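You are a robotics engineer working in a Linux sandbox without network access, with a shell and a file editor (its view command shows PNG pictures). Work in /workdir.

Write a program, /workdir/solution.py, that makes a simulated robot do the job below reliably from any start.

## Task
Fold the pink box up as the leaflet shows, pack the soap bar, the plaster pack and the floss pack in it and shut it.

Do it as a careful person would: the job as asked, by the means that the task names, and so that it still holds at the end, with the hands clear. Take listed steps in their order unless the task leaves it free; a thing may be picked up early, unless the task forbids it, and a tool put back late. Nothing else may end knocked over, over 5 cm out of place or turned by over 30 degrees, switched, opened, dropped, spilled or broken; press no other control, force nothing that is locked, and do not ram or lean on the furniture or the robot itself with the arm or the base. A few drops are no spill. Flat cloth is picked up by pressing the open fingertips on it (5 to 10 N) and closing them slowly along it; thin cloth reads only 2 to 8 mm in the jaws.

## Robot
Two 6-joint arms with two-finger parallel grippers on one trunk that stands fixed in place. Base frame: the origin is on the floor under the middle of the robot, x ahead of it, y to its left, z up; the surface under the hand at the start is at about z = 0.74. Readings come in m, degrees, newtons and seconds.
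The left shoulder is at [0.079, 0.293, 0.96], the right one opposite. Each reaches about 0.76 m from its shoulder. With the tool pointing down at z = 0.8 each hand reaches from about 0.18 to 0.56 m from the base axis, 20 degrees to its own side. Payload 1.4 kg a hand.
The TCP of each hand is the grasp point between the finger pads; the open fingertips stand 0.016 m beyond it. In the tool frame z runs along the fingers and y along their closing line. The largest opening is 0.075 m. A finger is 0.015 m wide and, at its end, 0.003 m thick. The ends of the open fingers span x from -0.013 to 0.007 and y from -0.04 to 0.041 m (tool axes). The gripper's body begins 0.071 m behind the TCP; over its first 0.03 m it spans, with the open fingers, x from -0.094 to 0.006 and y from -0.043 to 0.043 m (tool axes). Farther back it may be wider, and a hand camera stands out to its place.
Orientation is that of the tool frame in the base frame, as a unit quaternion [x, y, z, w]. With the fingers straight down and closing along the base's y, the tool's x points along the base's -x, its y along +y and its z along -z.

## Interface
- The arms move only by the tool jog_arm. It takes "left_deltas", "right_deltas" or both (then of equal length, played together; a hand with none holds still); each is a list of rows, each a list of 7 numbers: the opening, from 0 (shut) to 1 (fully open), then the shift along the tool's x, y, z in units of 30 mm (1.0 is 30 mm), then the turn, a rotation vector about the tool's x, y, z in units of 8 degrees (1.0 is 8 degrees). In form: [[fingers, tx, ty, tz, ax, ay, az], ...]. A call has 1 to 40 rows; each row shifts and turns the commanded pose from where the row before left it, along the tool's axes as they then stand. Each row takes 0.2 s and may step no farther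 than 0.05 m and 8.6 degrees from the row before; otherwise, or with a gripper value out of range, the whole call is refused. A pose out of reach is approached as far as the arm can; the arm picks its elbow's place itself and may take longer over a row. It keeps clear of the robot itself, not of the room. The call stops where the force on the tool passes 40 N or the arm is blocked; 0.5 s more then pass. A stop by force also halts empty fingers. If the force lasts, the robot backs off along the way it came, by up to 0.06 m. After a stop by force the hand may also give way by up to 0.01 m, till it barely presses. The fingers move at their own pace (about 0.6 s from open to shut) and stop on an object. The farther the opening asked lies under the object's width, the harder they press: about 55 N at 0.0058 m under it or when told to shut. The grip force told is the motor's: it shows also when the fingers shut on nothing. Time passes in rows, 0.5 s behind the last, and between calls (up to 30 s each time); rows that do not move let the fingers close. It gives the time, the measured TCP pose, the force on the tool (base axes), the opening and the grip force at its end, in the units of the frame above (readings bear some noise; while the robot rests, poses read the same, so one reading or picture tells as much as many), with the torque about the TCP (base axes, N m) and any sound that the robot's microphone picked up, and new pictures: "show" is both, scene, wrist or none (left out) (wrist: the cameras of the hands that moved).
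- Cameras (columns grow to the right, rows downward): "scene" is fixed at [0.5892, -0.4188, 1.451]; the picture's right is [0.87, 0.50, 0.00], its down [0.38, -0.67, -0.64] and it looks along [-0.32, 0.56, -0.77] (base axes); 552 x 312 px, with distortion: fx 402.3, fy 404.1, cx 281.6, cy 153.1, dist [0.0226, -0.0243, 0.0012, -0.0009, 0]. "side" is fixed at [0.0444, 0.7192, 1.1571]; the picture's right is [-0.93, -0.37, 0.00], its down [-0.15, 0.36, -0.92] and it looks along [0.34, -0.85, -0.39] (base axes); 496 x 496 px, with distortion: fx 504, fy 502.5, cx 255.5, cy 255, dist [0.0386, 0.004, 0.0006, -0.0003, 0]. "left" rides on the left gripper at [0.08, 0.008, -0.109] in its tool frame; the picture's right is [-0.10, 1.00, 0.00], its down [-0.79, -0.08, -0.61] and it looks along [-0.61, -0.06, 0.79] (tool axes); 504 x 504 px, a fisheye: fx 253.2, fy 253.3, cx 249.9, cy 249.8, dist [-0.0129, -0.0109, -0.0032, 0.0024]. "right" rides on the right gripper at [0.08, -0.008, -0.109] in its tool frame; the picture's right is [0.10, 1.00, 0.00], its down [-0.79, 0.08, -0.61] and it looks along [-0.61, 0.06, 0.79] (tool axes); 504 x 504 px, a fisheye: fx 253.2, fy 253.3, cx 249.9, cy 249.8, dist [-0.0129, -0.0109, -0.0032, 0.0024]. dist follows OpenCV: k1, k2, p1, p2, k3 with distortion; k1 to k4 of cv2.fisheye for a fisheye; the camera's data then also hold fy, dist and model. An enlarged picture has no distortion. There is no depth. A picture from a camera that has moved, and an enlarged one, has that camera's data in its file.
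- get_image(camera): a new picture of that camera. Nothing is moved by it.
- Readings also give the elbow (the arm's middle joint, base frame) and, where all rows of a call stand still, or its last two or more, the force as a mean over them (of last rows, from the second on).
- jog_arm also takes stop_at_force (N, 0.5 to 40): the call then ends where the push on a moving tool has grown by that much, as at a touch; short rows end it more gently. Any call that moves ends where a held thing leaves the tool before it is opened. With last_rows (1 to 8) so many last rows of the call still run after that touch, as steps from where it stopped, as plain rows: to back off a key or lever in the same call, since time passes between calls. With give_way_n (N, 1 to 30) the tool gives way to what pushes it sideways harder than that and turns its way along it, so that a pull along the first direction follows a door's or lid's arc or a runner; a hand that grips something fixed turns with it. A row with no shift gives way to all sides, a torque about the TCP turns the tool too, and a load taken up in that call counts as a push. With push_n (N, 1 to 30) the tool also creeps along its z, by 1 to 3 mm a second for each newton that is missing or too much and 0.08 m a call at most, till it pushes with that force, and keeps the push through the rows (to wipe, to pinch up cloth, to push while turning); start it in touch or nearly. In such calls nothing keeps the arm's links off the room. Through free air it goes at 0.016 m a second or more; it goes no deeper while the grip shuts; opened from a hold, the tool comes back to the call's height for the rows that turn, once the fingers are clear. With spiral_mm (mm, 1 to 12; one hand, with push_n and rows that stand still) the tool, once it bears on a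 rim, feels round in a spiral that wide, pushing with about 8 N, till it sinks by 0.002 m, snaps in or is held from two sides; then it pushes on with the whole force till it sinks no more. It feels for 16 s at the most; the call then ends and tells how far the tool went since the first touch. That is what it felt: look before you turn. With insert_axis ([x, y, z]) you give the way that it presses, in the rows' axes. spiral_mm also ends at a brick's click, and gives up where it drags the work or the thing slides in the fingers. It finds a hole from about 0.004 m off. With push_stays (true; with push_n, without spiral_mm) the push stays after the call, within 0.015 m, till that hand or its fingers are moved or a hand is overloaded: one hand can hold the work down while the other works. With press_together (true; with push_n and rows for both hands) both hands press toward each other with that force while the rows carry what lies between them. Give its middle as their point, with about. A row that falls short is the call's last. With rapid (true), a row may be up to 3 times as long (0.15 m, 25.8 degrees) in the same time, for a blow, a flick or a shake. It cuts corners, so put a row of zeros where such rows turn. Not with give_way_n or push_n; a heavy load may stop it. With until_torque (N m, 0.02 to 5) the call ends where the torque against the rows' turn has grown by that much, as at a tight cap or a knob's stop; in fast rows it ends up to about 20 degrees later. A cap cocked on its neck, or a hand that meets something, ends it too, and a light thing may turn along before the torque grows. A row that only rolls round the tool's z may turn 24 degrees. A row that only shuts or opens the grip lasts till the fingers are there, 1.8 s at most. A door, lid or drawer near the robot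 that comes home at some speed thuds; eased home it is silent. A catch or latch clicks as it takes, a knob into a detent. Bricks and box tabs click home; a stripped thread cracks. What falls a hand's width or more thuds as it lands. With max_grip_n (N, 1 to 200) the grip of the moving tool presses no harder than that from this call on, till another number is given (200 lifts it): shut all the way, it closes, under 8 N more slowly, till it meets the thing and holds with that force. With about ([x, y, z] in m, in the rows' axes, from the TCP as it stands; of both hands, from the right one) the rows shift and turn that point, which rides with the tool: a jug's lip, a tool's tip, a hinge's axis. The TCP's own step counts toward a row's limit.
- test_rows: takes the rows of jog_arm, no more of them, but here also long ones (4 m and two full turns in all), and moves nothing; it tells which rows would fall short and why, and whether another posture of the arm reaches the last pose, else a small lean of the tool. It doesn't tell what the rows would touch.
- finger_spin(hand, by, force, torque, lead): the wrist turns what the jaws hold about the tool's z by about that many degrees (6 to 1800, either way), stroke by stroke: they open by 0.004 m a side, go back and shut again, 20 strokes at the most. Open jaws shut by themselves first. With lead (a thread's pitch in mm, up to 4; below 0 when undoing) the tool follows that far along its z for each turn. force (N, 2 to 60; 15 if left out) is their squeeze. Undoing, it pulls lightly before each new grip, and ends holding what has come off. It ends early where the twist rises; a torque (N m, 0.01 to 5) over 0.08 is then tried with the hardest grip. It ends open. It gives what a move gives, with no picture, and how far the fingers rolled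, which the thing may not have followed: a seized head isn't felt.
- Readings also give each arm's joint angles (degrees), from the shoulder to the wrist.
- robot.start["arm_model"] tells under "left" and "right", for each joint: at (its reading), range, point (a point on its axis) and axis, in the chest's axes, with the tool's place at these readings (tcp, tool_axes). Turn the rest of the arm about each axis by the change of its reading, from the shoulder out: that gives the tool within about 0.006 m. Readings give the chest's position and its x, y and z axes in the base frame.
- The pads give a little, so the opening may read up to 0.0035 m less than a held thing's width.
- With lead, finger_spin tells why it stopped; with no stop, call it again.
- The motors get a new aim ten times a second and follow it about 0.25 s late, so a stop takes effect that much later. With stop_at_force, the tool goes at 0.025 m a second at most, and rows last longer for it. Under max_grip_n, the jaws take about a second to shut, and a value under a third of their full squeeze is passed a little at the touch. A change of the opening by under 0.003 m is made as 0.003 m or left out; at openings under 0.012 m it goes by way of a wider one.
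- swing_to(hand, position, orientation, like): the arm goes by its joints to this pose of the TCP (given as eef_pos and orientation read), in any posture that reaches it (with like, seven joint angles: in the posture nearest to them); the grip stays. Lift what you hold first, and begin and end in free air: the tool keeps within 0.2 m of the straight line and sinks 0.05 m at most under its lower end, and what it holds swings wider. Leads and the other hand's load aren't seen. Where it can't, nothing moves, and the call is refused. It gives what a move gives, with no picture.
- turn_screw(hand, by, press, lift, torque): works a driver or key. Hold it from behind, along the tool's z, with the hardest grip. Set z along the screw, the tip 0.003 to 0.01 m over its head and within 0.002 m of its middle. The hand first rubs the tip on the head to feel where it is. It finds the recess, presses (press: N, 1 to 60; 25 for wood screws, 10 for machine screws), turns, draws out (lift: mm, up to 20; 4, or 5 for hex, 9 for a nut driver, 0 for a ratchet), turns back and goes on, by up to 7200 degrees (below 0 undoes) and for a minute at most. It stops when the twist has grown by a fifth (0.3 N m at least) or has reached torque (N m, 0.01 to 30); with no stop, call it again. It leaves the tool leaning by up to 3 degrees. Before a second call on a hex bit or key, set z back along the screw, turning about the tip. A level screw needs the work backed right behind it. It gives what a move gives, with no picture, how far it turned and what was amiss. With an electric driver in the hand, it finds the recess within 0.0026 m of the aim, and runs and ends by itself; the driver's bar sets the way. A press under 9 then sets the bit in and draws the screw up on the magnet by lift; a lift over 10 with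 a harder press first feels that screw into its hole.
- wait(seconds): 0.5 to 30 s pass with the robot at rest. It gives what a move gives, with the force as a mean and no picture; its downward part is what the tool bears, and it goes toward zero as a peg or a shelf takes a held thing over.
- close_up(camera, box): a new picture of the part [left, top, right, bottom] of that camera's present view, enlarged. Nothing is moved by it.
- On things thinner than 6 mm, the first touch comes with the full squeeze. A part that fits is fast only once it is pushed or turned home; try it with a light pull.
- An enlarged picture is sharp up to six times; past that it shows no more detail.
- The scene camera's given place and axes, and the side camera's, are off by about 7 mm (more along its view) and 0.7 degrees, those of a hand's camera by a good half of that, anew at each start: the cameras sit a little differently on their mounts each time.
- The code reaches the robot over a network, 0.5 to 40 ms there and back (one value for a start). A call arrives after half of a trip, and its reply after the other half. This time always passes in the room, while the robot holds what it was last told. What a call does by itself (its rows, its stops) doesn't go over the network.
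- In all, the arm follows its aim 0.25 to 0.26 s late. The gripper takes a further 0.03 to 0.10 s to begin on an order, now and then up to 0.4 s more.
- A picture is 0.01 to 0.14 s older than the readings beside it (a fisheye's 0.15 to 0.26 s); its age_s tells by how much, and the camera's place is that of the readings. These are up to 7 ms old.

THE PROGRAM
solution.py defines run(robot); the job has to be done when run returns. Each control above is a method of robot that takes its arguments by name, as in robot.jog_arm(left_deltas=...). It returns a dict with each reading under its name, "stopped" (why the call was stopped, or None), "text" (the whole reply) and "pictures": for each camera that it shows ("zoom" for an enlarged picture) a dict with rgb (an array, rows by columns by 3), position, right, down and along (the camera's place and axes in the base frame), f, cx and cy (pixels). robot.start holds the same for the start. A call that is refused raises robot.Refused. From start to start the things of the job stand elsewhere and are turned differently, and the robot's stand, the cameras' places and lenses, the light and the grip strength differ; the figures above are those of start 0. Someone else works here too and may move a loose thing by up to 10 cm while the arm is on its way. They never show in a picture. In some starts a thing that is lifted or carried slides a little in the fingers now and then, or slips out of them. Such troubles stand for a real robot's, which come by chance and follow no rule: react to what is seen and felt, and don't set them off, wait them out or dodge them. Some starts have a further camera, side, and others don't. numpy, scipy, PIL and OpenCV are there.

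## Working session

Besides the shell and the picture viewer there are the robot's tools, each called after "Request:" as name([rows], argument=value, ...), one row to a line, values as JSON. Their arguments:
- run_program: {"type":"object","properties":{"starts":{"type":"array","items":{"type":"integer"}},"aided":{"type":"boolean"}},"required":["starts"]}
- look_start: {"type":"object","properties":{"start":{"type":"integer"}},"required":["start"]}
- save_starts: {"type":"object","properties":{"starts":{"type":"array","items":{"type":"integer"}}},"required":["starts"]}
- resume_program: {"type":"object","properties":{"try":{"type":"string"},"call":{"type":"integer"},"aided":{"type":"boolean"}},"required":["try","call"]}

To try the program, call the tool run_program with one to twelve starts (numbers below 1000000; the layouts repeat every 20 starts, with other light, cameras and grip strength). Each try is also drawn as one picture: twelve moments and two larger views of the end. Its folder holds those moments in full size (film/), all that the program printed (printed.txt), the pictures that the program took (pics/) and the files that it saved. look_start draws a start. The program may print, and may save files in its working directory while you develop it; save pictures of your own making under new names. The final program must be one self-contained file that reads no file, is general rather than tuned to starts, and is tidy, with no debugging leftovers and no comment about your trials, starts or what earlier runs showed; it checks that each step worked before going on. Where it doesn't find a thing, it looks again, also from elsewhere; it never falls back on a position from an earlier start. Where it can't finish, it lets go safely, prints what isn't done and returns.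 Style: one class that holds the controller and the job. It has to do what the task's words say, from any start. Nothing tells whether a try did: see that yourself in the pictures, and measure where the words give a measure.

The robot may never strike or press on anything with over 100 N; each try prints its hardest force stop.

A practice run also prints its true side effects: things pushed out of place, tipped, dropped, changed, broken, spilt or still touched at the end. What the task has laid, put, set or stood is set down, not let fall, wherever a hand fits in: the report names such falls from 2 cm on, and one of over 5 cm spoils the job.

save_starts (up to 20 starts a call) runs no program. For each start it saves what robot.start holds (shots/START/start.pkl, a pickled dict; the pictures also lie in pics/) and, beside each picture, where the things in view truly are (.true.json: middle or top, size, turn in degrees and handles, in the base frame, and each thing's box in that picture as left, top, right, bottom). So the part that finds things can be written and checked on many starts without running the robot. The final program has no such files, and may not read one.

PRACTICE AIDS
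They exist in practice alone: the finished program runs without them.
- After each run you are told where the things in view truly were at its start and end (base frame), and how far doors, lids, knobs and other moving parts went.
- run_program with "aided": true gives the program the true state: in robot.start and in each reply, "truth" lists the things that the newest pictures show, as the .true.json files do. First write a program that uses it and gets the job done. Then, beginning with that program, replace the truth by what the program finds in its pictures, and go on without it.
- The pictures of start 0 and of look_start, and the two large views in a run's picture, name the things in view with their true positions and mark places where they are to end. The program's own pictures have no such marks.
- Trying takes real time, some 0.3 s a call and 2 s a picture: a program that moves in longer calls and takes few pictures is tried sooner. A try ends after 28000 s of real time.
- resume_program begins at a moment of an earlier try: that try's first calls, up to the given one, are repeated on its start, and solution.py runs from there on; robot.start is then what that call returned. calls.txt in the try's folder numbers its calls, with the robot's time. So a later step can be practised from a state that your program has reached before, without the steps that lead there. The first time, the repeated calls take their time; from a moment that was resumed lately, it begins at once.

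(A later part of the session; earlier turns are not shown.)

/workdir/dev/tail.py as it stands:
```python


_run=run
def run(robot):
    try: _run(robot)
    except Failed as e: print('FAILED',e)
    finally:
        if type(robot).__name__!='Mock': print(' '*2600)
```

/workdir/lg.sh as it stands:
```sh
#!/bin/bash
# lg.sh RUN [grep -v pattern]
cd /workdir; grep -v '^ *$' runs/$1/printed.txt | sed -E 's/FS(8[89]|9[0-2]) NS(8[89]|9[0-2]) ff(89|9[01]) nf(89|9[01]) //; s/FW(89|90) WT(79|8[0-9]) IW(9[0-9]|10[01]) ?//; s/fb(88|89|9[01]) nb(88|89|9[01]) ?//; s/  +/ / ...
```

Request:
resume_program(try="058_start2", call=56, aided=true)

```text
start 2: the program ran to its end; ended at 135 s after 41 calls; force stops 0; side effects: postbox is still touched; picture: runs/063_start2/film.png
truly, at the start (base frame, m): pink box middle [0.304, -0.175, 0.741], turned 6.0 degrees; soap bar middle [0.504, 0.048, 0.75], turned -94.0 degrees; pink box inside top [0.304, -0.174, 0.743], turned 6.0 degrees; plaster pack middle [0.5, -0.296, 0.749], turned 111.0 degrees; floss pack middle [0.489, -0.121, 0.749], turned -79.0 degrees; pink box lid middle [0.284, 0.031, 0.741], turned to 0.0 degrees (shut 90.0, open 0.0); pink box front wall middle [0.315, -0.281, 0.741], turned to -0.0 degrees (shut 90.0, open 0.0); pink box wall top middle [0.317, -0.309, 0.741], turned to -0.0 degrees (shut 90.0, open 0.0); pink box back wall middle [0.294, -0.07, 0.741], turned to -0.0 degrees (shut 90.0, open 0.0); pink box left lid wing middle [0.184, 0.024, 0.741], turned to 0.0 degrees (shut 90.0, open 0.0); pink box inner wall middle [0.32, -0.336, 0.741], turned to 0.0 degrees (shut 90.0, open 0.0); pink box left front ear middle [0.204, -0.293, 0.741], turned to -0.0 degrees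 (shut 90.0, open 0.0); pink box lid flap middle [0.275, 0.127, 0.741], turned to 0.0 degrees (shut 90.0, open 0.0); pink box right front ear middle [0.425, -0.271, 0.741], turned to -0.0 degrees (shut 90.0, open 0.0); pink box right lid wing middle [0.384, 0.044, 0.741], turned to 0.0 degrees (shut 90.0, open 0.0); pink box left back ear middle [0.184, -0.081, 0.741], turned to 0.0 degrees (shut 90.0, open 0.0)
truly, at the end (base frame, m): pink box middle [0.308, -0.175, 0.742], turned 6.0 degrees; soap bar middle [0.504, 0.048, 0.75], turned -94.0 degrees; pink box inside top [0.308, -0.173, 0.743], turned 6.0 degrees; plaster pack middle [0.5, -0.296, 0.749], turned 111.0 degrees; floss pack middle [0.489, -0.121, 0.749], turned -79.0 degrees; pink box right side middle [0.418, -0.164, 0.745], turned to 9.3 degrees (shut 90.0, open 0.0); pink box right front ear middle [0.429, -0.271, 0.745], turned to 0.0 degrees (shut 90.0, open 0.0); pink box front wall middle [0.319, -0.281, 0.742], turned to 0.0 degrees (shut 90.0, open 0.0); pink box wall top middle [0.322, -0.309, 0.742], turned to -0.0 degrees (shut 90.0, open 0.0); pink box inner wall middle [0.324, -0.336, 0.742], turned to -0.0 degrees (shut 90.0, open 0.0); pink box right back ear middle [0.407, -0.059, 0.745], turned to 0.0 degrees (shut 90.0, open 0.0); pink box back wall middle [0.297, -0.069, 0.742], turned to 0.0 degrees (shut 90.0, open 0.0); pink box left side middle [0.197, -0.186, 0.742], turned to 0.0 degrees (shut 90.0, open 0.0); pink box left front ear middle [0.208, -0.293, 0.742], turned to 0.0 degrees (shut 90.0, open 0.0); spare wheel middle [0.44, -0.47, 0.752], turned 0.0 degrees; pink box left back ear middle [0.187, -0.081, 0.742], turned to 0.1 degrees (shut 90.0, open 0.0)
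truly, parts that move: pink box lid turns from 90 (shut) to 0 (open) degrees: 0 at the start, 0 to 0 on the way, 0 at the end; pink box front wall turns from 90 (shut) to 0 (open) degrees: -0 at the start, -0 to 0.1 on the way, 0 at the end; pink box wall top turns from 90 (shut) to 0 (open) degrees: -0 at the start, -0 to -0 on the way, -0 at the end; pink box back wall turns from 90 (shut) to 0 (open) degrees: -0 at the start, -0 to -0 on the way, 0 at the end; pink box left lid wing turns from 90 (shut) to 0 (open) degrees: 0 at the start, 0 to 0 on the way, 0 at the end; pink box inner wall turns from 90 (shut) to 0 (open) degrees: 0 at the start, 0 to 0 on the way, -0 at the end; pink box left front ear turns from 90 (shut) to 0 (open) degrees: -0 at the start, -0 to -0 on the way, 0 at the end; pink box lid flap turns from 90 (shut) to 0 (open) degrees: 0 at the start, 0 to 0 on the way, 0 at the end
```

```bash
cd /workdir && R=$(ls runs | tail -1); W=220 ./lg.sh $R; python3 - <<EOF
import glob,cv2,numpy as np
z=[cv2.resize(cv2.imread(f),(260,260),interpolation=cv2.INTER_AREA) for f in sorted(glob.glob('/workdir/runs/$R/pics/*zoom*.png'))][:8]
z=[np.clip((a/255.)**0.6*255,0,255).astype(np.uint8) for a in z]
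z+=[z[0]*0]*(8-len(z));cv2.imwrite('/workdir/pics/m.png',np.vstack([np.hstack(z[:4]),np.hstack(z[4:])]))
EOF
```

```text
 look #72 right trial: m[4] err[4.6 -2.3 0. ] -0.7 hand[1. 0.7 0.1]
#80 shut read [134.6 -54.5 -1.5] [79.1 -54.3 1.6] seen [134.3 -56.4 1.5] [78.8 -55.6 4.2] m3 w55.6 g14 F[1. 1. 28.] FS4.1
#84 roll4 read [134.8 -54.2 6.3] [79.9 -53.9 2.4] seen [133.5 -56.4 8.5] [78.7 -55.6 4.3] m4 w55.0 g14 F[-0. -0. 20.] FS15.3
#88 roll8 read [133.9 -53.9 10. ] [79.6 -53.6 2.8] seen [133.1 -56.5 11.7] [78.8 -55.6 4.2] m17 w54.8 g15 F[1. 0. 20.] FS19.1
#92 roll12 read [132.4 -54.1 14. ] [79.4 -53.9 2.9] seen [131.8 -56.5 15.8] [78.9 -55.7 4.3] m17 w54.2 g14 F[-0. 0. 22.] FS23.9
#96 roll16 read [123. -54.7 14. ] [83.7 -54.4 2.9] seen [109.2 -54.9 10.5] [86.2 -54.7 4.4] m3 w23.8 g0 F[-2. 1. 21.] FS9.3
```

View /workdir/pics/m.png

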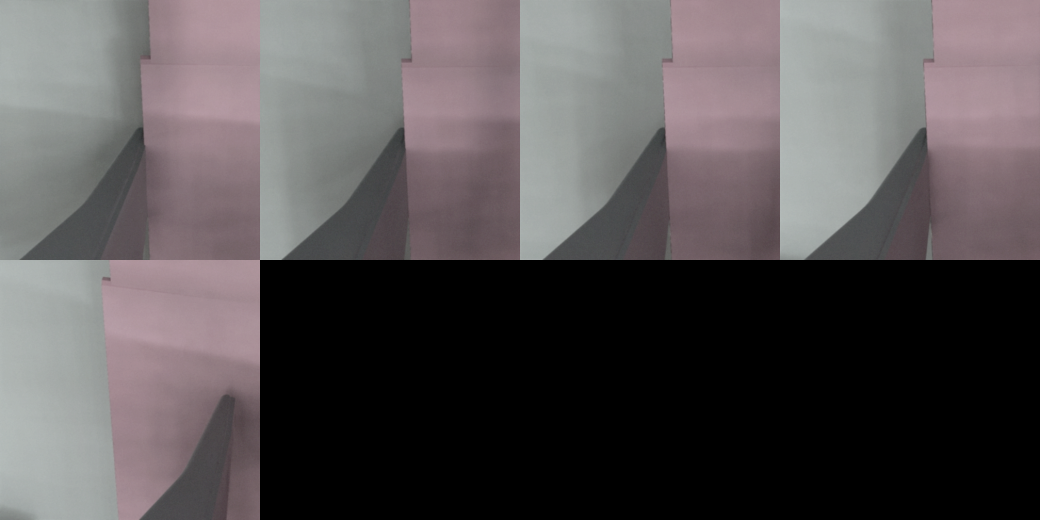

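```bash
cd /workdir; ls; wc -l src/*.py; cat mk.sh
```

```text
cal1.pkl
cal1.py
cal2.py
dev
geo0.py
handfit.py
l2.sh
last.sh
lg.sh
mk.sh
mk20.sh
mock.py
mont.py
near.sh
pics
rect.py
runs
shots
showtrue.py
solution.py
src
src_049
src_051
src_055
src_058
src_old
start0
tips.py
tips2.py
tri.py
  399 src/00_head.py
  297 src/10_arm.py
  193 src/20_see.py
  214 src/25_find.py
  319 src/30_fold.py
  125 src/40_lid.py
  115 src/45_pack.py
   50 src/50_job.py
 1712 total
#!/bin/bash
cd /workdir
if [ -n "$1" ]; then cat src/*.py dev/harness.py "$@" dev/tail.py > solution.py; else cat src/*.py > solution.py; fi
python3 -c "import solution"
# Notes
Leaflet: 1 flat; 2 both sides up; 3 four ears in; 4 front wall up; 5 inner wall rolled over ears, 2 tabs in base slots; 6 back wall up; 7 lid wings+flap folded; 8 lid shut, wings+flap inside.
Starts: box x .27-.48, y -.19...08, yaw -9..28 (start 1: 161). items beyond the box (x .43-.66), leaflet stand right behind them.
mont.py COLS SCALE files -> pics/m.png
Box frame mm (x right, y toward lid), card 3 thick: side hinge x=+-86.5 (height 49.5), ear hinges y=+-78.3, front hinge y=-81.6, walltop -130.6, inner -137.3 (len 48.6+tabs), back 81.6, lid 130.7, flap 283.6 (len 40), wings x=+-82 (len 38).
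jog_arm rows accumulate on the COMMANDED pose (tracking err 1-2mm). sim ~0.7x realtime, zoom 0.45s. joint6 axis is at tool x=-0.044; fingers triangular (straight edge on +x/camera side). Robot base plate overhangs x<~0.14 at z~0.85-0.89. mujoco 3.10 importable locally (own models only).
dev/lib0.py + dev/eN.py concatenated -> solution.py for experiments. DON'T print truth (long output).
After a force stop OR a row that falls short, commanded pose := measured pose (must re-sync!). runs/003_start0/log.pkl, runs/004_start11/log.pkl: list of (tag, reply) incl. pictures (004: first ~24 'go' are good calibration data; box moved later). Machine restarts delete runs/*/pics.
```

```bash
cd /workdir; cat src/00_head.py src/10_arm.py
```

```text
"""Fold a roll-end postal box from its flat blank, pack three things in it and shut it.

Box frame: origin on the table under the middle of the base, y toward the lid, x toward the side that lies
farther from the robot. It is left-handed where the lid lies to the robot's right, so that the same moves
serve with the hands' parts swapped. Places in the box frame and openings are in mm, the room is in metres.
"""
from collections import namedtuple
from itertools import product

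import cv2
import numpy as np
from scipy.ndimage import map_coordinates
from scipy.spatial.transform import Rotation

MM = 0.001
HANDS = ("left", "right")
JOINTS = [0, 1, 3, 4, 5, 6]
OPENING, AGAPE = 75, 71
CARD = 3 * MM
X, Y, UP = np.eye(3)
SIDE, END = {1: "far", -1: "near"}, {1: "back", -1: "front"}
COMPLIANCE = 1.1 / np.array([80, 80, 80, 10, 10, 10])


def mirrored(points):
    return [(-x, y) for x, y in reversed(points)]


def symmetric(half):
    return half + mirrored(half)


def blank_panels():
    """Name: (parent, point on the crease, crease direction, outline), in mm on the flat blank."""
    side = [(86.5, -78.3), (135.4, -78.3), (135.4, 78.3), (86.5, 78.3)]
    front_ear = [(89.5, -137.7), (123.2, -137.7), (133.4, -118), (133.4, -78.3), (89.5, -78.3)]
    back_ear = [(89.5, 78.3), (133.4, 78.3), (133.4, 113.7), (123, 133.7), (89.5, 133.7)]
    wing = [(82.2, 136), (92.6, 139.5), (105.3, 151.3), (114.3, 164.6), (122.8, 181.6), (122.8, 260), (82.2, 277.3)]
    inner = [(29.5, -184.2), (32.5, -187.2), (62.5, -187.2), (65.5, -184.2), (80.7, -184.2), (83.5, -137.3)]
    return {
        "base": (None, (0, 0), (1, 0), symmetric([(86.5, -81.6), (86.5, 81.6)])),
        "far side": ("base", (86.5, 0), (0, -1), side),
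        "near side": ("base", (-86.5, 0), (0, 1), mirrored(side)),
        "far front ear": ("far side", (0, -78.3), (-1, 0), front_ear),
        "near front ear": ("near side", (0, -78.3), (-1, 0), mirrored(front_ear)),
        "far back ear": ("far side", (0, 78.3), (1, 0), back_ear),
        "near back ear": ("near side", (0, 78.3), (1, 0), mirrored(back_ear)),
        "front wall": ("base", (0, -81.6), (-1, 0), symmetric([(88, -130.6), (88, -81.6)])),
        "wall top": ("front wall", (0, -130.6), (-1, 0), symmetric([(83.5, -137.3), (83.5, -130.6)])),
        "inner wall": ("wall top", (0, -137.3), (-1, 0), symmetric(inner)),
        "back wall": ("base", (0, 81.6), (1, 0), symmetric([(86.5, 81.6), (86.5, 130.7)])),
        "lid": ("back wall", (0, 130.7), (1, 0), symmetric([(82.2, 130.7), (82.2, 283.6)])),
        "far wing": ("lid", (82.2, 0), (0, -1), wing),
        "near wing": ("lid", (-82.2, 0), (0, 1), mirrored(wing)),
        "flap": ("lid", (0, 283.6), (1, 0), symmetric([(76.7, 283.6), (65.2, 324)])),
    }


PANELS = blank_panels()
CREASES = list(PANELS)[1:]

# Length, width and height of the things to pack, and their places in the box (mm).
GOODS = {"soap bar": (78, 50, 20), "plaster pack": (70, 46, 19), "floss pack": (56, 48, 18)}
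SLOTS = {"soap bar": (0, 41), "plaster pack": (-30, -26), "floss pack": (39, -25)}
TABLE = 0.74
TIP = np.array([2, 0, 15.5])
ROBOT_PLATE = np.array(list(product([0.15, 0.17], np.arange(-0.45, 0.45, 0.015), [0.8, 0.83, 0.853])))

# Where the box best stands for a stage of the work (m; y counts toward its lid), the rectangles that have to be free
# of things then, and the points that have to be over the table and at least so far (m) from the robot.
Stage = namedtuple("Stage", "x y footprint outposts")
TRAY, FLAT_FRONT = [(-90, -90), (92, 325)], [(-90, -188), (92, 0)]
FLAT_SIDE, FLAT_WING = [(0, -138), (150, 134)], [(0, 136), (123, 277)]
NEAR_WALL, NEAR_EDGE = [((-95, -80), 0.2), ((-95, 80), 0.2)], [((-139, -55), 0.212)]
STAGES = {
    "blank": Stage(0.39, -0.03, [TRAY, FLAT_FRONT, FLAT_WING, FLAT_SIDE], NEAR_WALL + NEAR_EDGE),
    "far side": Stage(0.365, -0.03, [TRAY, FLAT_FRONT, FLAT_WING, FLAT_SIDE], NEAR_WALL),
    "near side": Stage(0.365, -0.03, [TRAY, FLAT_FRONT, FLAT_WING], NEAR_WALL + NEAR_EDGE),
    "front": Stage(0.365, -0.03, [TRAY, FLAT_FRONT, FLAT_WING], NEAR_WALL),
    "far wing": Stage(0.36, -0.09, [TRAY, FLAT_WING, [(0, 205), (145, 250)]], NEAR_WALL),
    "near wing": Stage(0.38, -0.09, [TRAY], NEAR_WALL + [((-127, 228), 0.25)]),
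    "packing": Stage(0.36, -0.04, [TRAY, [(0, -90), (115, 250)]], NEAR_WALL + [((0, 0), 0.34), ((0, 300), 0.335)]),
}

# How a panel is creased from the table: the end whose hand pushes, the point of the edge (mm) with that hand's yaw, opening
# and lean, the degrees to which it is pushed, at which it comes to rest, and the least that will do, and the other hand's hold.
Crease = namedtuple("Crease", "end edge yaw width lean top rest least hold axes")
FOLDS = {
    "far side": Crease(-1, (135.4, -55, 0), 90, 62, 28, 143, 78, 74, (15, 52), (-90, 33, 0)),
    "near side": Crease(-1, (-135.4, -55, 0), 90, 62, 28, 143, 78, 74, (-15, 52), (-90, 33, 0)),
    "far wing": Crease(1, (122.8, 228, 0), -90, 54, 30, 156, 93, 87, (0, 187), (0, 0, 40)),
    "near wing": Crease(1, (-122.8, 228, 0), -90, 54, 30, 156, 93, 87, (0, 187), (0, 0, 40)),
    "flap": Crease(1, (0, 324, 0), 0, 54, 8, 110, 62, 50, (0, 187), (0, 0, 40)),
}

# Fingertip paths that fold the front: y and z (mm), the hand's lean and roll, its opening, and its push along y and z (N).
HOOK = [(-165, 28, 0, 40, 0, 0.7, 0.7), (-156, 49, 0, 20, 0, 1.5, 0.5), (-137, 66, 0, -5, 0, 2.5, -0.5), (-119, 68, 0, -28, 0, 3.5, -2),
        (-103, 61, 0, -28, 0, 3.5, -2.5), (-97, 57, 0, -25, 0, 3, -3)]
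RAISE = [(-150, 5, 0, 55, 75, 0, 0), (-128, 6, 0, 55, 75, 0.5, 1), (-119, 18, 0, 56, 75, 1.5, 2.5), (-111, 27, 0, 58, 75, 2, 2),
         (-101, 33, 0, 58, 75, 3, 1.5), (-90, 37, 0, 58, 75, 3.5, 0), (-81, 37, 0, 58, 75, 4, -1.5)]
PRESS = [(-83, 35, 0, 52, 56, 3.5, -2), (-83, 35, 0, 40, 50, 2.5, -3), (-83, 35, 0, 28, 45, 1.5, -5), (-83, 35, 0, 20, 42, 1, -6),
         (-83, 34, 0, 11, 40, 0.5, -7)]
SQUEEZE = [(-83, 27, -6, 0, 36, 1, -3), (-83, 26, -16, 1, 26, 1, -3), (-83, 24, -24, 1, 15, 0, -3)]

# Places in the estimator's state: the box, its creases, then the errors of each arm and fixed camera.
BOX, HANDED = slice(0, 4), 4
FOLD = {name: 5 + i for i, name in enumerate(CREASES)}
SHAPE = 5 + len(CREASES)
ARM_PRIOR = {
    "zero": [0.015, 0.015, 0.015, 0.02, 0.02, 0.05],
    "gain": [0.01] * 6,
    "sag": [0.0, 0.0015, 0.0015, 0.008, 0.01, 0.0],
    "play": [0.002, 0.001, 0.001, 0.002, 0.002, 0.003],
    "local": [0.002, 0.002, 0.003, 0.004, 0.004, 0.004],
    "foot": [0.002] * 3 + [0.004] * 3,
    "mount": [0.003] * 3 + [0.005] * 3,
}
ARM_SIZE = 6 * len(ARM_PRIOR)
ARM = {hand: {kind: slice(SHAPE + i * ARM_SIZE + 6 * j, SHAPE + i * ARM_SIZE + 6 * j + 6)
              for j, kind in enumerate(ARM_PRIOR)} for i, hand in enumerate(HANDS)}
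FIXED = {name: slice(SHAPE + 2 * ARM_SIZE + 6 * i, SHAPE + 2 * ARM_SIZE + 6 * i + 6)
         for i, name in enumerate(("scene", "side"))}
STATES = SHAPE + 2 * ARM_SIZE + 12


# A true tool pose, an opening, and the (force, point) pairs that the hand is to press with there.
Aim = namedtuple("Aim", "pose width pushes")

# A picture and the true pose of its camera.
View = namedtuple("View", "picture camera")


class Failed(Exception):
    """A step of the job could not be done."""


def unit(v):
    return np.asarray(v, float) / np.linalg.norm(v)


def skew(v):
    return np.array([[0, -v[2], v[1]], [v[2], 0, -v[0]], [-v[1], v[0], 0]])


def exp_turn(vector):
    """Rotation matrix of a rotation vector in radians."""
    return cv2.Rodrigues(np.asarray(vector, float))[0]


def log_turn(matrix):
    return Rotation.from_matrix(matrix).as_rotvec()


def turn(axis, degrees):
    return exp_turn(unit(axis) * np.radians(degrees))


def frame(position, rotation):
    pose = np.eye(4)
    pose[:3, :3], pose[:3, 3] = rotation, position
    return pose


def nudge(six):
    return frame(six[:3], exp_turn(six[3:]))


def carry(pose, points):
    return np.asarray(points, float) @ pose[:3, :3].T + pose[:3, 3]


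def between(a, b, share):
    rotation = a[:3, :3] @ exp_turn(share * log_turn(a[:3, :3].T @ b[:3, :3]))
    return frame(a[:3, 3] + share * (b[:3, 3] - a[:3, 3]), rotation)


def gap(a, b):
    """Distance and angle between two poses."""
    return np.linalg.norm(a[:3, 3] - b[:3, 3]), np.degrees(np.linalg.norm(log_turn(a[:3, :3].T @ b[:3, :3])))


def stance(yaw=0, lean=0, roll=0):
    """Tool axes. At yaw 0 the jaws close along y, lean points the fingers toward x and roll toward y."""
    return turn(UP, yaw) @ turn(X, roll) @ turn(Y, -lean) @ np.diag([-1.0, 1.0, -1.0])


def drawn_back(aim, back, up=0):
    """The aim, drawn back along the fingers and lifted (mm), without its pushes."""
    return Aim(frame(up * MM * UP, np.eye(3)) @ aim.pose @ frame(-back * MM * UP, np.eye(3)), aim.width, ())


def outside(points, low, high):
    """How far the nearest of the points lies outside a block; below 0 if one lies in it."""
    return np.maximum(np.subtract(low, points), np.subtract(points, high)).max(-1).min()


def polar(degrees):
    return np.cos(np.radians(degrees)), np.sin(np.radians(degrees))


def given_camera(picture):
    axes = np.array([picture["right"], picture["down"], picture["along"]]).T
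    return frame(picture["position"], Rotation.from_matrix(axes).as_matrix())


def project(picture, camera, points):
    """Pixels of points, for the lens of this picture standing at this pose."""
    x, y, z = np.moveaxis((points - camera[:3, 3]) @ camera[:3, :3], -1, 0)
    k = picture.get("dist")
    if picture.get("model") == "fisheye":
        radius = np.hypot(x, y) + 1e-12
        angle = np.arctan2(radius, z)
        scale = angle * np.polyval([k[3], k[2], k[1], k[0], 1], np.minimum(angle, 1.2) ** 2) / radius
        x, y = x * scale, y * scale
    else:
        x, y = x / np.maximum(z, MM), y / np.maximum(z, MM)
        if k is not None:
            r2 = np.minimum(x * x + y * y, 1.0)
            scale = np.polyval([k[4], k[1], k[0], 1], r2)
            x, y = (x * scale + 2 * k[2] * x * y + k[3] * (r2 + 2 * x * x),
                    y * scale + 2 * k[3] * x * y + k[2] * (r2 + 2 * y * y))
    return np.stack([picture["cx"] + picture["f"] * x, picture["cy"] + picture.get("fy", picture["f"]) * y], -1)


def sample(image, pixels):
    return map_coordinates(image, [pixels[..., 1], pixels[..., 0]], order=1, cval=np.nan)


def box_frame(shape):
    return frame(shape[:3], exp_turn(UP * shape[3]) @ np.diag([np.sign(shape[HANDED]), 1, 1]))


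def panel_poses(shape):
    """Pose of each panel (mapping flat-blank points to the room) and each crease's point and axis."""
    poses = {"base": box_frame(shape) @ frame(UP * CARD / 2, np.eye(3))}
    axes = {}
    for name in CREASES:
        parent, point, direction, _ = PANELS[name]
        point, direction = np.array([*point, 0]) * MM, np.array([*direction, 0.0])
        rotation = exp_turn(direction * shape[FOLD[name]])
        poses[name] = poses[parent] @ frame(point - rotation @ point, rotation)
        axes[name] = carry(poses[parent], point), poses[parent][:3, :3] @ direction * np.sign(shape[HANDED])
    return poses, axes


def crease_of(name):
    """A point on a panel's crease and the way out from it to the panel's edge, on the flat blank."""
    _, point, direction, _ = PANELS[name]
    return np.array([*point, 0.0]), np.cross(UP, [*direction, 0.0])


def outline(name):
    return np.array(PANELS[name][3], float) * MM


def on_panel(name, points, margin=0.0):
    """Whether flat-blank points lie on the panel's convex hull, widened by the margin."""
    corners = cv2.convexHull(outline(name).astype(np.float32))[:, 0].astype(float)
    along = np.roll(corners, -1, 0) - corners
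    outward = np.c_[along[:, 1], -along[:, 0]] / np.linalg.norm(along, axis=1)[:, None]
    return (points[..., :2] @ outward.T - (corners * outward).sum(1) < margin).all(-1)


def rim_samples(name, step=5 * MM):
    """Points along a panel's outline, their outward normals, and the panel (or "") creased on there."""
    corners = outline(name)
    relatives = [other for other in PANELS if PANELS[other][0] == name or other == PANELS[name][0]]
    points, normals = [], []
    for a, b in zip(corners, np.roll(corners, -1, 0)):
        length = np.linalg.norm(b - a)
        if length > 10 * MM:
            count = max(1, round((length - 5 * MM) / step))
            along = (b - a) / length
            for distance in 2.5 * MM + (np.arange(count) + 0.5) / count * (length - 5 * MM):
                points.append([*(a + along * distance), 0])
                normals.append([along[1], -along[0], 0])
    points, normals = np.array(points), np.array(normals)
    joined = np.full(len(points), "", object)
    for other in relatives:
        joined[on_panel(other, points + 0.5 * MM * normals)] = other
    return points, normals, joined


def overhead(view, middle, cells, step):
    """The view as seen from straight above, on a square grid of a level plane; rows go along x. Black where unseen."""
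    offsets = np.arange(-cells, cells + 1) * step
    points = np.stack(np.meshgrid(offsets, offsets, [0.0], indexing="ij"), -1)[:, :, 0] + middle
    pixels = project(view.picture, view.camera, points).astype(np.float32)
    return cv2.remap(view.picture["rgb"], pixels[..., 0], pixels[..., 1], cv2.INTER_LINEAR).astype(np.float32)


def shadow(view, faces, middle, cells, step):
    """The cells of such a grid that the faces (polygons in the room) hide from the view."""
    eye, hidden = view.camera[:3, 3], np.zeros((2 * cells + 1,) * 2, np.uint8)
    for face in faces:
        reach = 1 / np.maximum((eye[2] - face[:, 2:]) / (eye[2] - middle[2]), 0.25)
        corners = (eye + (face - eye) * reach - middle)[:, 1::-1] / step + cells
        cv2.fillPoly(hidden, [np.round(corners * 16).astype(np.int32)], 1, shift=4)
    return hidden


def balanced(rgb):
    """Colours as shares of those of the pale table nearby."""
    light = rgb.mean(-1)
    pale = (np.ptp(rgb, axis=-1) < 0.2 * light) & (light > 0.55 * np.percentile(light, 90))
    if pale.sum() < 50:
        return rgb / 180
    typical = np.median(rgb[pale], axis=0)
    pale &= np.ptp(rgb / typical, axis=-1) < 0.07 * light / typical.mean()
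    small = cv2.resize(np.dstack([rgb, np.ones_like(light)]) * pale[..., None], (24, 24), interpolation=cv2.INTER_AREA)
    near = cv2.resize(cv2.GaussianBlur(small, (0, 0), 1.2), light.shape[::-1]) + 0.01 * np.r_[typical, 1]
    return (rgb * near[..., 3:] / near[..., :3]).astype(np.float32)


def disc(radius):
    return cv2.getStructuringElement(cv2.MORPH_ELLIPSE, (2 * round(radius) + 1,) * 2)


def likeness(name, rgb, step):
    """Two layers of an overhead picture: how much it looks like the named thing, and like what that stands on."""
    red, green, blue = np.moveaxis(balanced(rgb), -1, 0)
    total = red + green + blue + 0.1
    pink = ((red - green) / total > 0.055) & ((red - green) / total < 0.3) & (blue > 0.9 * green) & (total > 0.4)
    like, ground = pink, total > 1.5
    if name in GOODS:
< truncated lines 326-424 >
....01] * 3
        self.covariance = np.diag(spread ** 2)

    # ---------------------------------------------------------------- kinematics

    def read_pose(self, hand):
        return frame(self.reading[hand + "_eef_pos"], Rotation.from_quat(self.reading[hand + "_orientation"]).as_matrix())

    def read_joints(self, hand):
        return np.radians(self.reading[hand + "_joint angles"])[JOINTS]

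    def forward(self, hand, joints):
        """Tool pose, and a point on and the direction of each joint's axis."""
        model = self.model[hand]
        pose, points, axes = self.chest, [], []
        for angle, j in zip(joints, JOINTS):
            point, axis = np.array(model["point"][j]), unit(model["axis"][j])
            points.append(carry(pose, point))
            axes.append(pose[:3, :3] @ axis)
            rotation = exp_turn(axis * (angle - np.radians(model["at"][j])))
            pose = pose @ frame(point - rotation @ point, rotation)
        return pose @ frame(model["tcp"], np.array(model["tool_axes"]).T), np.array(points), np.array(axes)

    def inverse(self, hand, pose, seed):
        """Joint angles near the seed that give the pose; None where there are none."""
        joints = np.array(seed)
        for _ in range(25):
            now, points, axes = self.forward(hand, joints)
            miss = np.r_[pose[:3, 3] - now[:3, 3], log_turn(pose[:3, :3] @ now[:3, :3].T)]
            if np.abs(miss).max() < 2e-4:
                return joints
            jacobian = np.vstack([np.cross(axes, now[:3, 3] - points).T, axes.T])
            step = np.linalg.solve(jacobian.T @ jacobian + 1e-5 * np.eye(6), jacobian.T @ miss)
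            joints = joints + step * min(1.0, 0.5 / np.abs(step).max())
        return None

    def joint_room(self, hand, joints):
        """Degrees left to the nearest joint limit; the stretched elbow counts as one."""
        if joints is None:
            return -90.0
        low, high = np.array(self.model[hand]["range"], float)[JOINTS].T
        low[2] = max(low[2], 20.0)
        return min((np.degrees(joints) - low).min(), (high - np.degrees(joints)).min())

    def error_factors(self, hand, joints):
        """What each kind of joint error is multiplied by in this posture."""
        tool, points, axes = self.forward(hand, joints)
        masses = [(1.4, points[1:3].mean(0)), (1.0, points[2:4].mean(0)), (0.45, points[4]), (0.4, points[5]),
                  (0.7, carry(tool, [-0.04, 0, -0.1]))]
        torque = np.array([sum(mass * 9.81 * np.cross(UP, centre - points[j]) @ axes[j]
                               for mass, centre in masses[max(j - 1, 0):]) for j in range(6)])
        middle = np.radians([35, 35, 90, 35, 90, 0])
        return {"zero": np.ones(6), "gain": joints - middle, "sag": torque - [0, 10, 5, 0, 0, 0],
                "play": self.slack[hand], "local": np.ones(6)}

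    def true_tool(self, hand, joints, about=None):
        """Where the tool truly is at these joint readings.

        With about (a point in the tool frame) also the derivative of its shift and turn by the state.
        """
        places, factors = ARM[hand], self.error_factors(hand, joints)
        tool, points, axes = self.forward(hand, joints + sum(self.state[places[k]] * f for k, f in factors.items()))
        foot = frame(points[0], np.eye(3))
        tool = foot @ nudge(self.state[places["foot"]]) @ np.linalg.inv(foot) @ tool
        if about is None:
            return tool
        point = carry(tool, about)
        by_joint = np.vstack([np.cross(axes, point - points).T, axes.T])
        derivative = np.zeros((6, STATES))
        for kind, factor in factors.items():
            derivative[:, places[kind]] = by_joint * factor
        derivative[:, places["foot"]] = np.block([[np.eye(3), -skew(point - points[0])], [np.zeros((3, 3)), np.eye(3)]])
        return tool, derivative

    def tool(self, hand):
        return self.true_tool(hand, self.joints[hand])

    def as_read(self, hand, pose, seed):
        """The reading, and its joint angles, at which the tool truly stands at this pose."""
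        aim, joints = pose, seed
        for _ in range(2):
            joints = self.inverse(hand, aim, joints)
            if joints is None:
                return aim, None
            aim = pose @ np.linalg.inv(self.true_tool(hand, joints)) @ self.forward(hand, joints)[0]
        return aim, self.inverse(hand, aim, joints)

    def travelled(self, hand, joints):
        """Note a change of posture: the gears' play goes to one side, and local errors are forgotten."""
        change = joints - self.joints[hand]
        self.joints[hand] = joints
        self.slack[hand] = np.clip(self.slack[hand] - change / 0.005, -1, 1)
        place, keep = ARM[hand]["local"], np.exp(-np.linalg.norm(change) / 1.0)
        self.state[place] *= keep
        self.covariance[place] *= keep
        self.covariance[:, place] *= keep
        self.covariance[place, place] += np.diag((1 - keep ** 2) * np.square(ARM_PRIOR["local"]))

    def reach(self, hand, pose):
        """Joint angles for a true pose, whatever the arm's present posture; None where there are none."""
        foot = self.forward(hand, self.joints[hand])[1][0]
        bearing = np.arctan2(pose[1, 3] - foot[1], pose[0, 3] - foot[0])
        twist = (bearing - np.arctan2(-pose[1, 0], -pose[0, 0]) + np.pi) % (2 * np.pi) - np.pi
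        side = 1 if hand == "right" else -1
        joints = self.as_read(hand, pose, [side * bearing, 0.6, 1.6, 0.6, 1.6, side * twist])[1]
        return joints if self.joint_room(hand, joints) > 2 else None

    def leaning(self, hand, pose):
        """The pose, leaned away from the arm's foot by as little as brings it within reach."""
        across = np.cross(pose[:3, 3] - self.forward(hand, self.joints[hand])[1][0], UP)
        for lean in (0, 5, 10, 15, 20, 25, 30, 40, 50, -10, -20):
            leaned = frame(pose[:3, 3], turn(across, lean) @ pose[:3, :3])
            if self.reach(hand, leaned) is not None:
                return leaned
        raise Failed(f"the {hand} arm cannot reach {np.round(pose[:3, 3], 3).tolist()}")

    def adapted(self, hand, aim):
        """The aim, leaned if the arm cannot get there from its present posture."""
        joints = self.as_read(hand, aim.pose, self.joints[hand])[1]
        return aim if self.joint_room(hand, joints) > 1 else aim._replace(pose=self.leaning(hand, aim.pose))

    # ---------------------------------------------------------------- motion

    def take_reading(self, reply):
        self.reading = reply
        self.clicks += reply.get("heard", "").count("click")
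        for hand in HANDS:
            joints = self.inverse(hand, self.read_pose(hand), self.read_joints(hand))
            self.travelled(hand, self.read_joints(hand) if joints is None else joints)

    def wait(self, seconds):
        self.take_reading(self.robot.wait(seconds=seconds))

    def jog(self, steps, **options):
        """Command each hand's list of (pose as read, opening), one a row. Returns whether all rows ran."""
        for first in range(0, len(next(iter(steps.values()))), 40):
            rows, command, opening = {hand: [] for hand in steps}, dict(self.command), dict(self.opening)
            for hand in steps:
                for pose, width in steps[hand][first:first + 40]:
                    step = np.linalg.inv(command[hand]) @ pose
                    shift, twist = step[:3, 3], log_turn(step[:3, :3])
                    rows[hand].append([float(v) for v in (width / OPENING, *(shift / 0.03), *(np.degrees(twist) / 8))])
                    command[hand], opening[hand] = command[hand] @ nudge(np.r_[shift, twist]), width
            reply = self.robot.jog_arm(**{hand + "_deltas": rows[hand] for hand in steps}, **options)
            self.command, self.opening = command, opening
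            self.take_reading(reply)
            if reply["stopped"] or "out of reach" in reply["text"]:
                halted = HANDS if reply["stopped"] else steps
                self.command.update({hand: self.read_pose(hand) for hand in halted})
                self.adrift |= set(halted)
                return False
        return True

    def swing(self, hand, pose):
        """Go by the joints to a true pose in free air; this also makes the commanded pose known again after a stop."""
        pose, joints = self.as_read(hand, pose, self.reach(hand, pose))
        self.take_reading(self.robot.swing_to(hand=hand, position=pose[:3, 3].tolist(), like=np.insert(np.degrees(joints), 2, 0).tolist(),
                                              orientation=Rotation.from_matrix(pose[:3, :3]).as_quat().tolist()))
        self.command[hand] = pose
        self.adrift.discard(hand)

    def command_for(self, hand, aim):
        """The command under which the soft joints come to rest at the aim, pressing as it asks."""
        pose, joints = self.as_read(hand, aim.pose, self.joints[hand])
        if self.joint_room(hand, joints) < 0.5:
            raise Failed(f"the {hand} arm cannot reach {np.round(aim.pose[:3, 3], 3).tolist()}")
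        self.travelled(hand, joints)
        if not aim.pushes:
            return pose
        _, points, axes = self.forward(hand, joints)
        torque = sum(np.cross(axes, point - points) @ force for force, point in aim.pushes)
        return self.forward(hand, joints + torque * COMPLIANCE)[0]

    def move_both(self, plans, pace=30, **options):
        """Take the hands through their aims together, along straight lines, by at most pace (mm) a row."""
        steps = {hand: [(self.command[hand], self.opening[hand])] for hand in plans}
        for aims in zip(*plans.values()):
            legs = {hand: (*steps[hand][-1], self.command_for(hand, aim), aim.width) for hand, aim in zip(plans, aims)}
            gaps = np.array([gap(start, end) for start, _, end, _ in legs.values()])
            count = max(1, int(np.ceil((gaps / [pace * MM, 8]).max())))
            for hand, (start, first, end, last) in legs.items():
                steps[hand] += [(between(start, end, share), last if min(first, last) == 0 else first + share * (last - first))
                                for share in np.arange(1, count + 1) / count]
        return self.jog({hand: rows[1:] for hand, rows in steps.items()}, **options)

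    def move(self, hand, aims, pace=30, **options):
        return self.move_both({hand: aims}, pace, **options)

    def insist(self, hand, aim):
        """Go to the aim, although card that gives way between the fingers stops the arm."""
        for _ in range(8):
            if self.move(hand, [aim], 5):
                return True
            if "held thing" not in self.reading["text"]:
                break
        return False

    def settle(self, hand, aim, within=0.7 * MM):
        """Work against the joints' friction until the tool rests at the aim."""
        for _ in range(3):
            miss = aim.pose[:3, 3] - self.tool(hand)[:3, 3]
            if np.linalg.norm(miss) < within:
                return
            shifted = frame(np.clip(miss, -6 * MM, 6 * MM), np.eye(3)) @ self.command[hand]
            self.jog({hand: [(shifted, self.opening[hand])]})

    def follow(self, hand, aims, pace=6):
        """Go through the aims one by one, making up at each for what the load held the tool back at the last."""
        offset = np.zeros(3)
        for aim in aims:
            self.move(hand, [aim._replace(pose=frame(offset, np.eye(3)) @ aim.pose)], pace)
            offset = np.clip(offset + 0.7 * (aim.pose[:3, 3] - self.tool(hand)[:3, 3]), -15 * MM, 15 * MM)

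    def jaws(self, hand, width, force=200):
        """Open or shut the fingers, squeezing with no more than the force. Returns the opening reached."""
        self.jog({hand: [(self.command[hand], min(width, OPENING))]}, max_grip_n=force)
        return self.width(hand)

    def width(self, hand):
        return self.reading[hand + "_width"] / MM

    def raised(self, hand, pose, height):
        rise = max(0.0, self.state[2] + height * MM - pose[2, 3])
        return self.leaning(hand, frame(UP * rise, np.eye(3)) @ pose)

    def travel(self, hand, aim, height=120):
        """Go up to the height, across by the joints, and down to the aim."""
        start, end = self.raised(hand, self.tool(hand), height), self.raised(hand, aim.pose, height)
        if hand in self.adrift:
            self.move(hand, [Aim(start, self.opening[hand], ())], 45)
            self.swing(hand, start)
        first, last = self.reach(hand, start), self.reach(hand, end)
        count = max(1, int(np.ceil(np.abs(last - first).max() / 0.25)))
        across = [self.true_tool(hand, first + (last - first) * k / count) for k in range(1, count + 1)]
        aims = [Aim(start, self.opening[hand], ())] + [Aim(pose, aim.width, ()) for pose in across] + [aim]
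        if not self.move(hand, aims, 45):
            raise Failed(f"the {hand} arm was stopped on its way")

    def ease(self, hand, rise=0, back=0):
        """Stop pressing where the hand now is, then lift it and draw its fingers back along their length (mm)."""
        here = drawn_back(Aim(self.tool(hand), self.opening[hand], ()), 0, 0.15 * np.clip(self.reading[hand + "_force"][2], 0, 25))
        aims = [here] + [drawn_back(here, back, rise)] * bool(rise or back)
        self.move(hand, [self.adapted(hand, aim) for aim in aims], 20)

    def park(self, hand, height=120):
        side = 1 if hand == "left" else -1
        pose = frame([0.29, side * 0.36, self.state[2] + 0.24], stance(-side * 45, 5))
        if hand in self.adrift or gap(self.tool(hand), pose)[0] > 0.03:
            self.travel(hand, Aim(pose, self.opening[hand], ()), height)

    def aim(self, point, axes, width=0, finger=0, force=None, other_force=None):
        """Aim that puts a fingertip (1 or -1; 0 for their middle) at a point of the box frame.

        That fingertip presses with the force, and the opposite one with the other force.
        """
        box, point = box_frame(self.state), np.array(point, float)
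        tip = TIP + finger * width / 2 * Y
        pose = box @ frame((point - axes @ tip) * MM, axes) @ np.diag([1, np.sign(self.state[HANDED]), 1, 1])
        places = (force, point), (other_force, point - axes[:, 1] * finger * width)
        return Aim(pose, width, [(box[:3, :3] @ push, carry(box, at * MM)) for push, at in places if push is not None])

    def hand_at(self, end):
        """The hand on the side of the box's lid (1) or of its front (-1)."""
        return "left" if end * np.cos(self.state[3]) > 0 else "right"

    def within_reach(self, hand, aims):
        return all(self.reach(hand, aim.pose) is not None for aim in aims)

    def fingertip(self, hand, finger=0):
        """Where a fingertip is in the box frame."""
        tip = (TIP + np.sign(self.state[HANDED]) * finger * self.width(hand) / 2 * Y) * MM
        return carry(np.linalg.inv(box_frame(self.state)) @ self.tool(hand), tip) / MM
```

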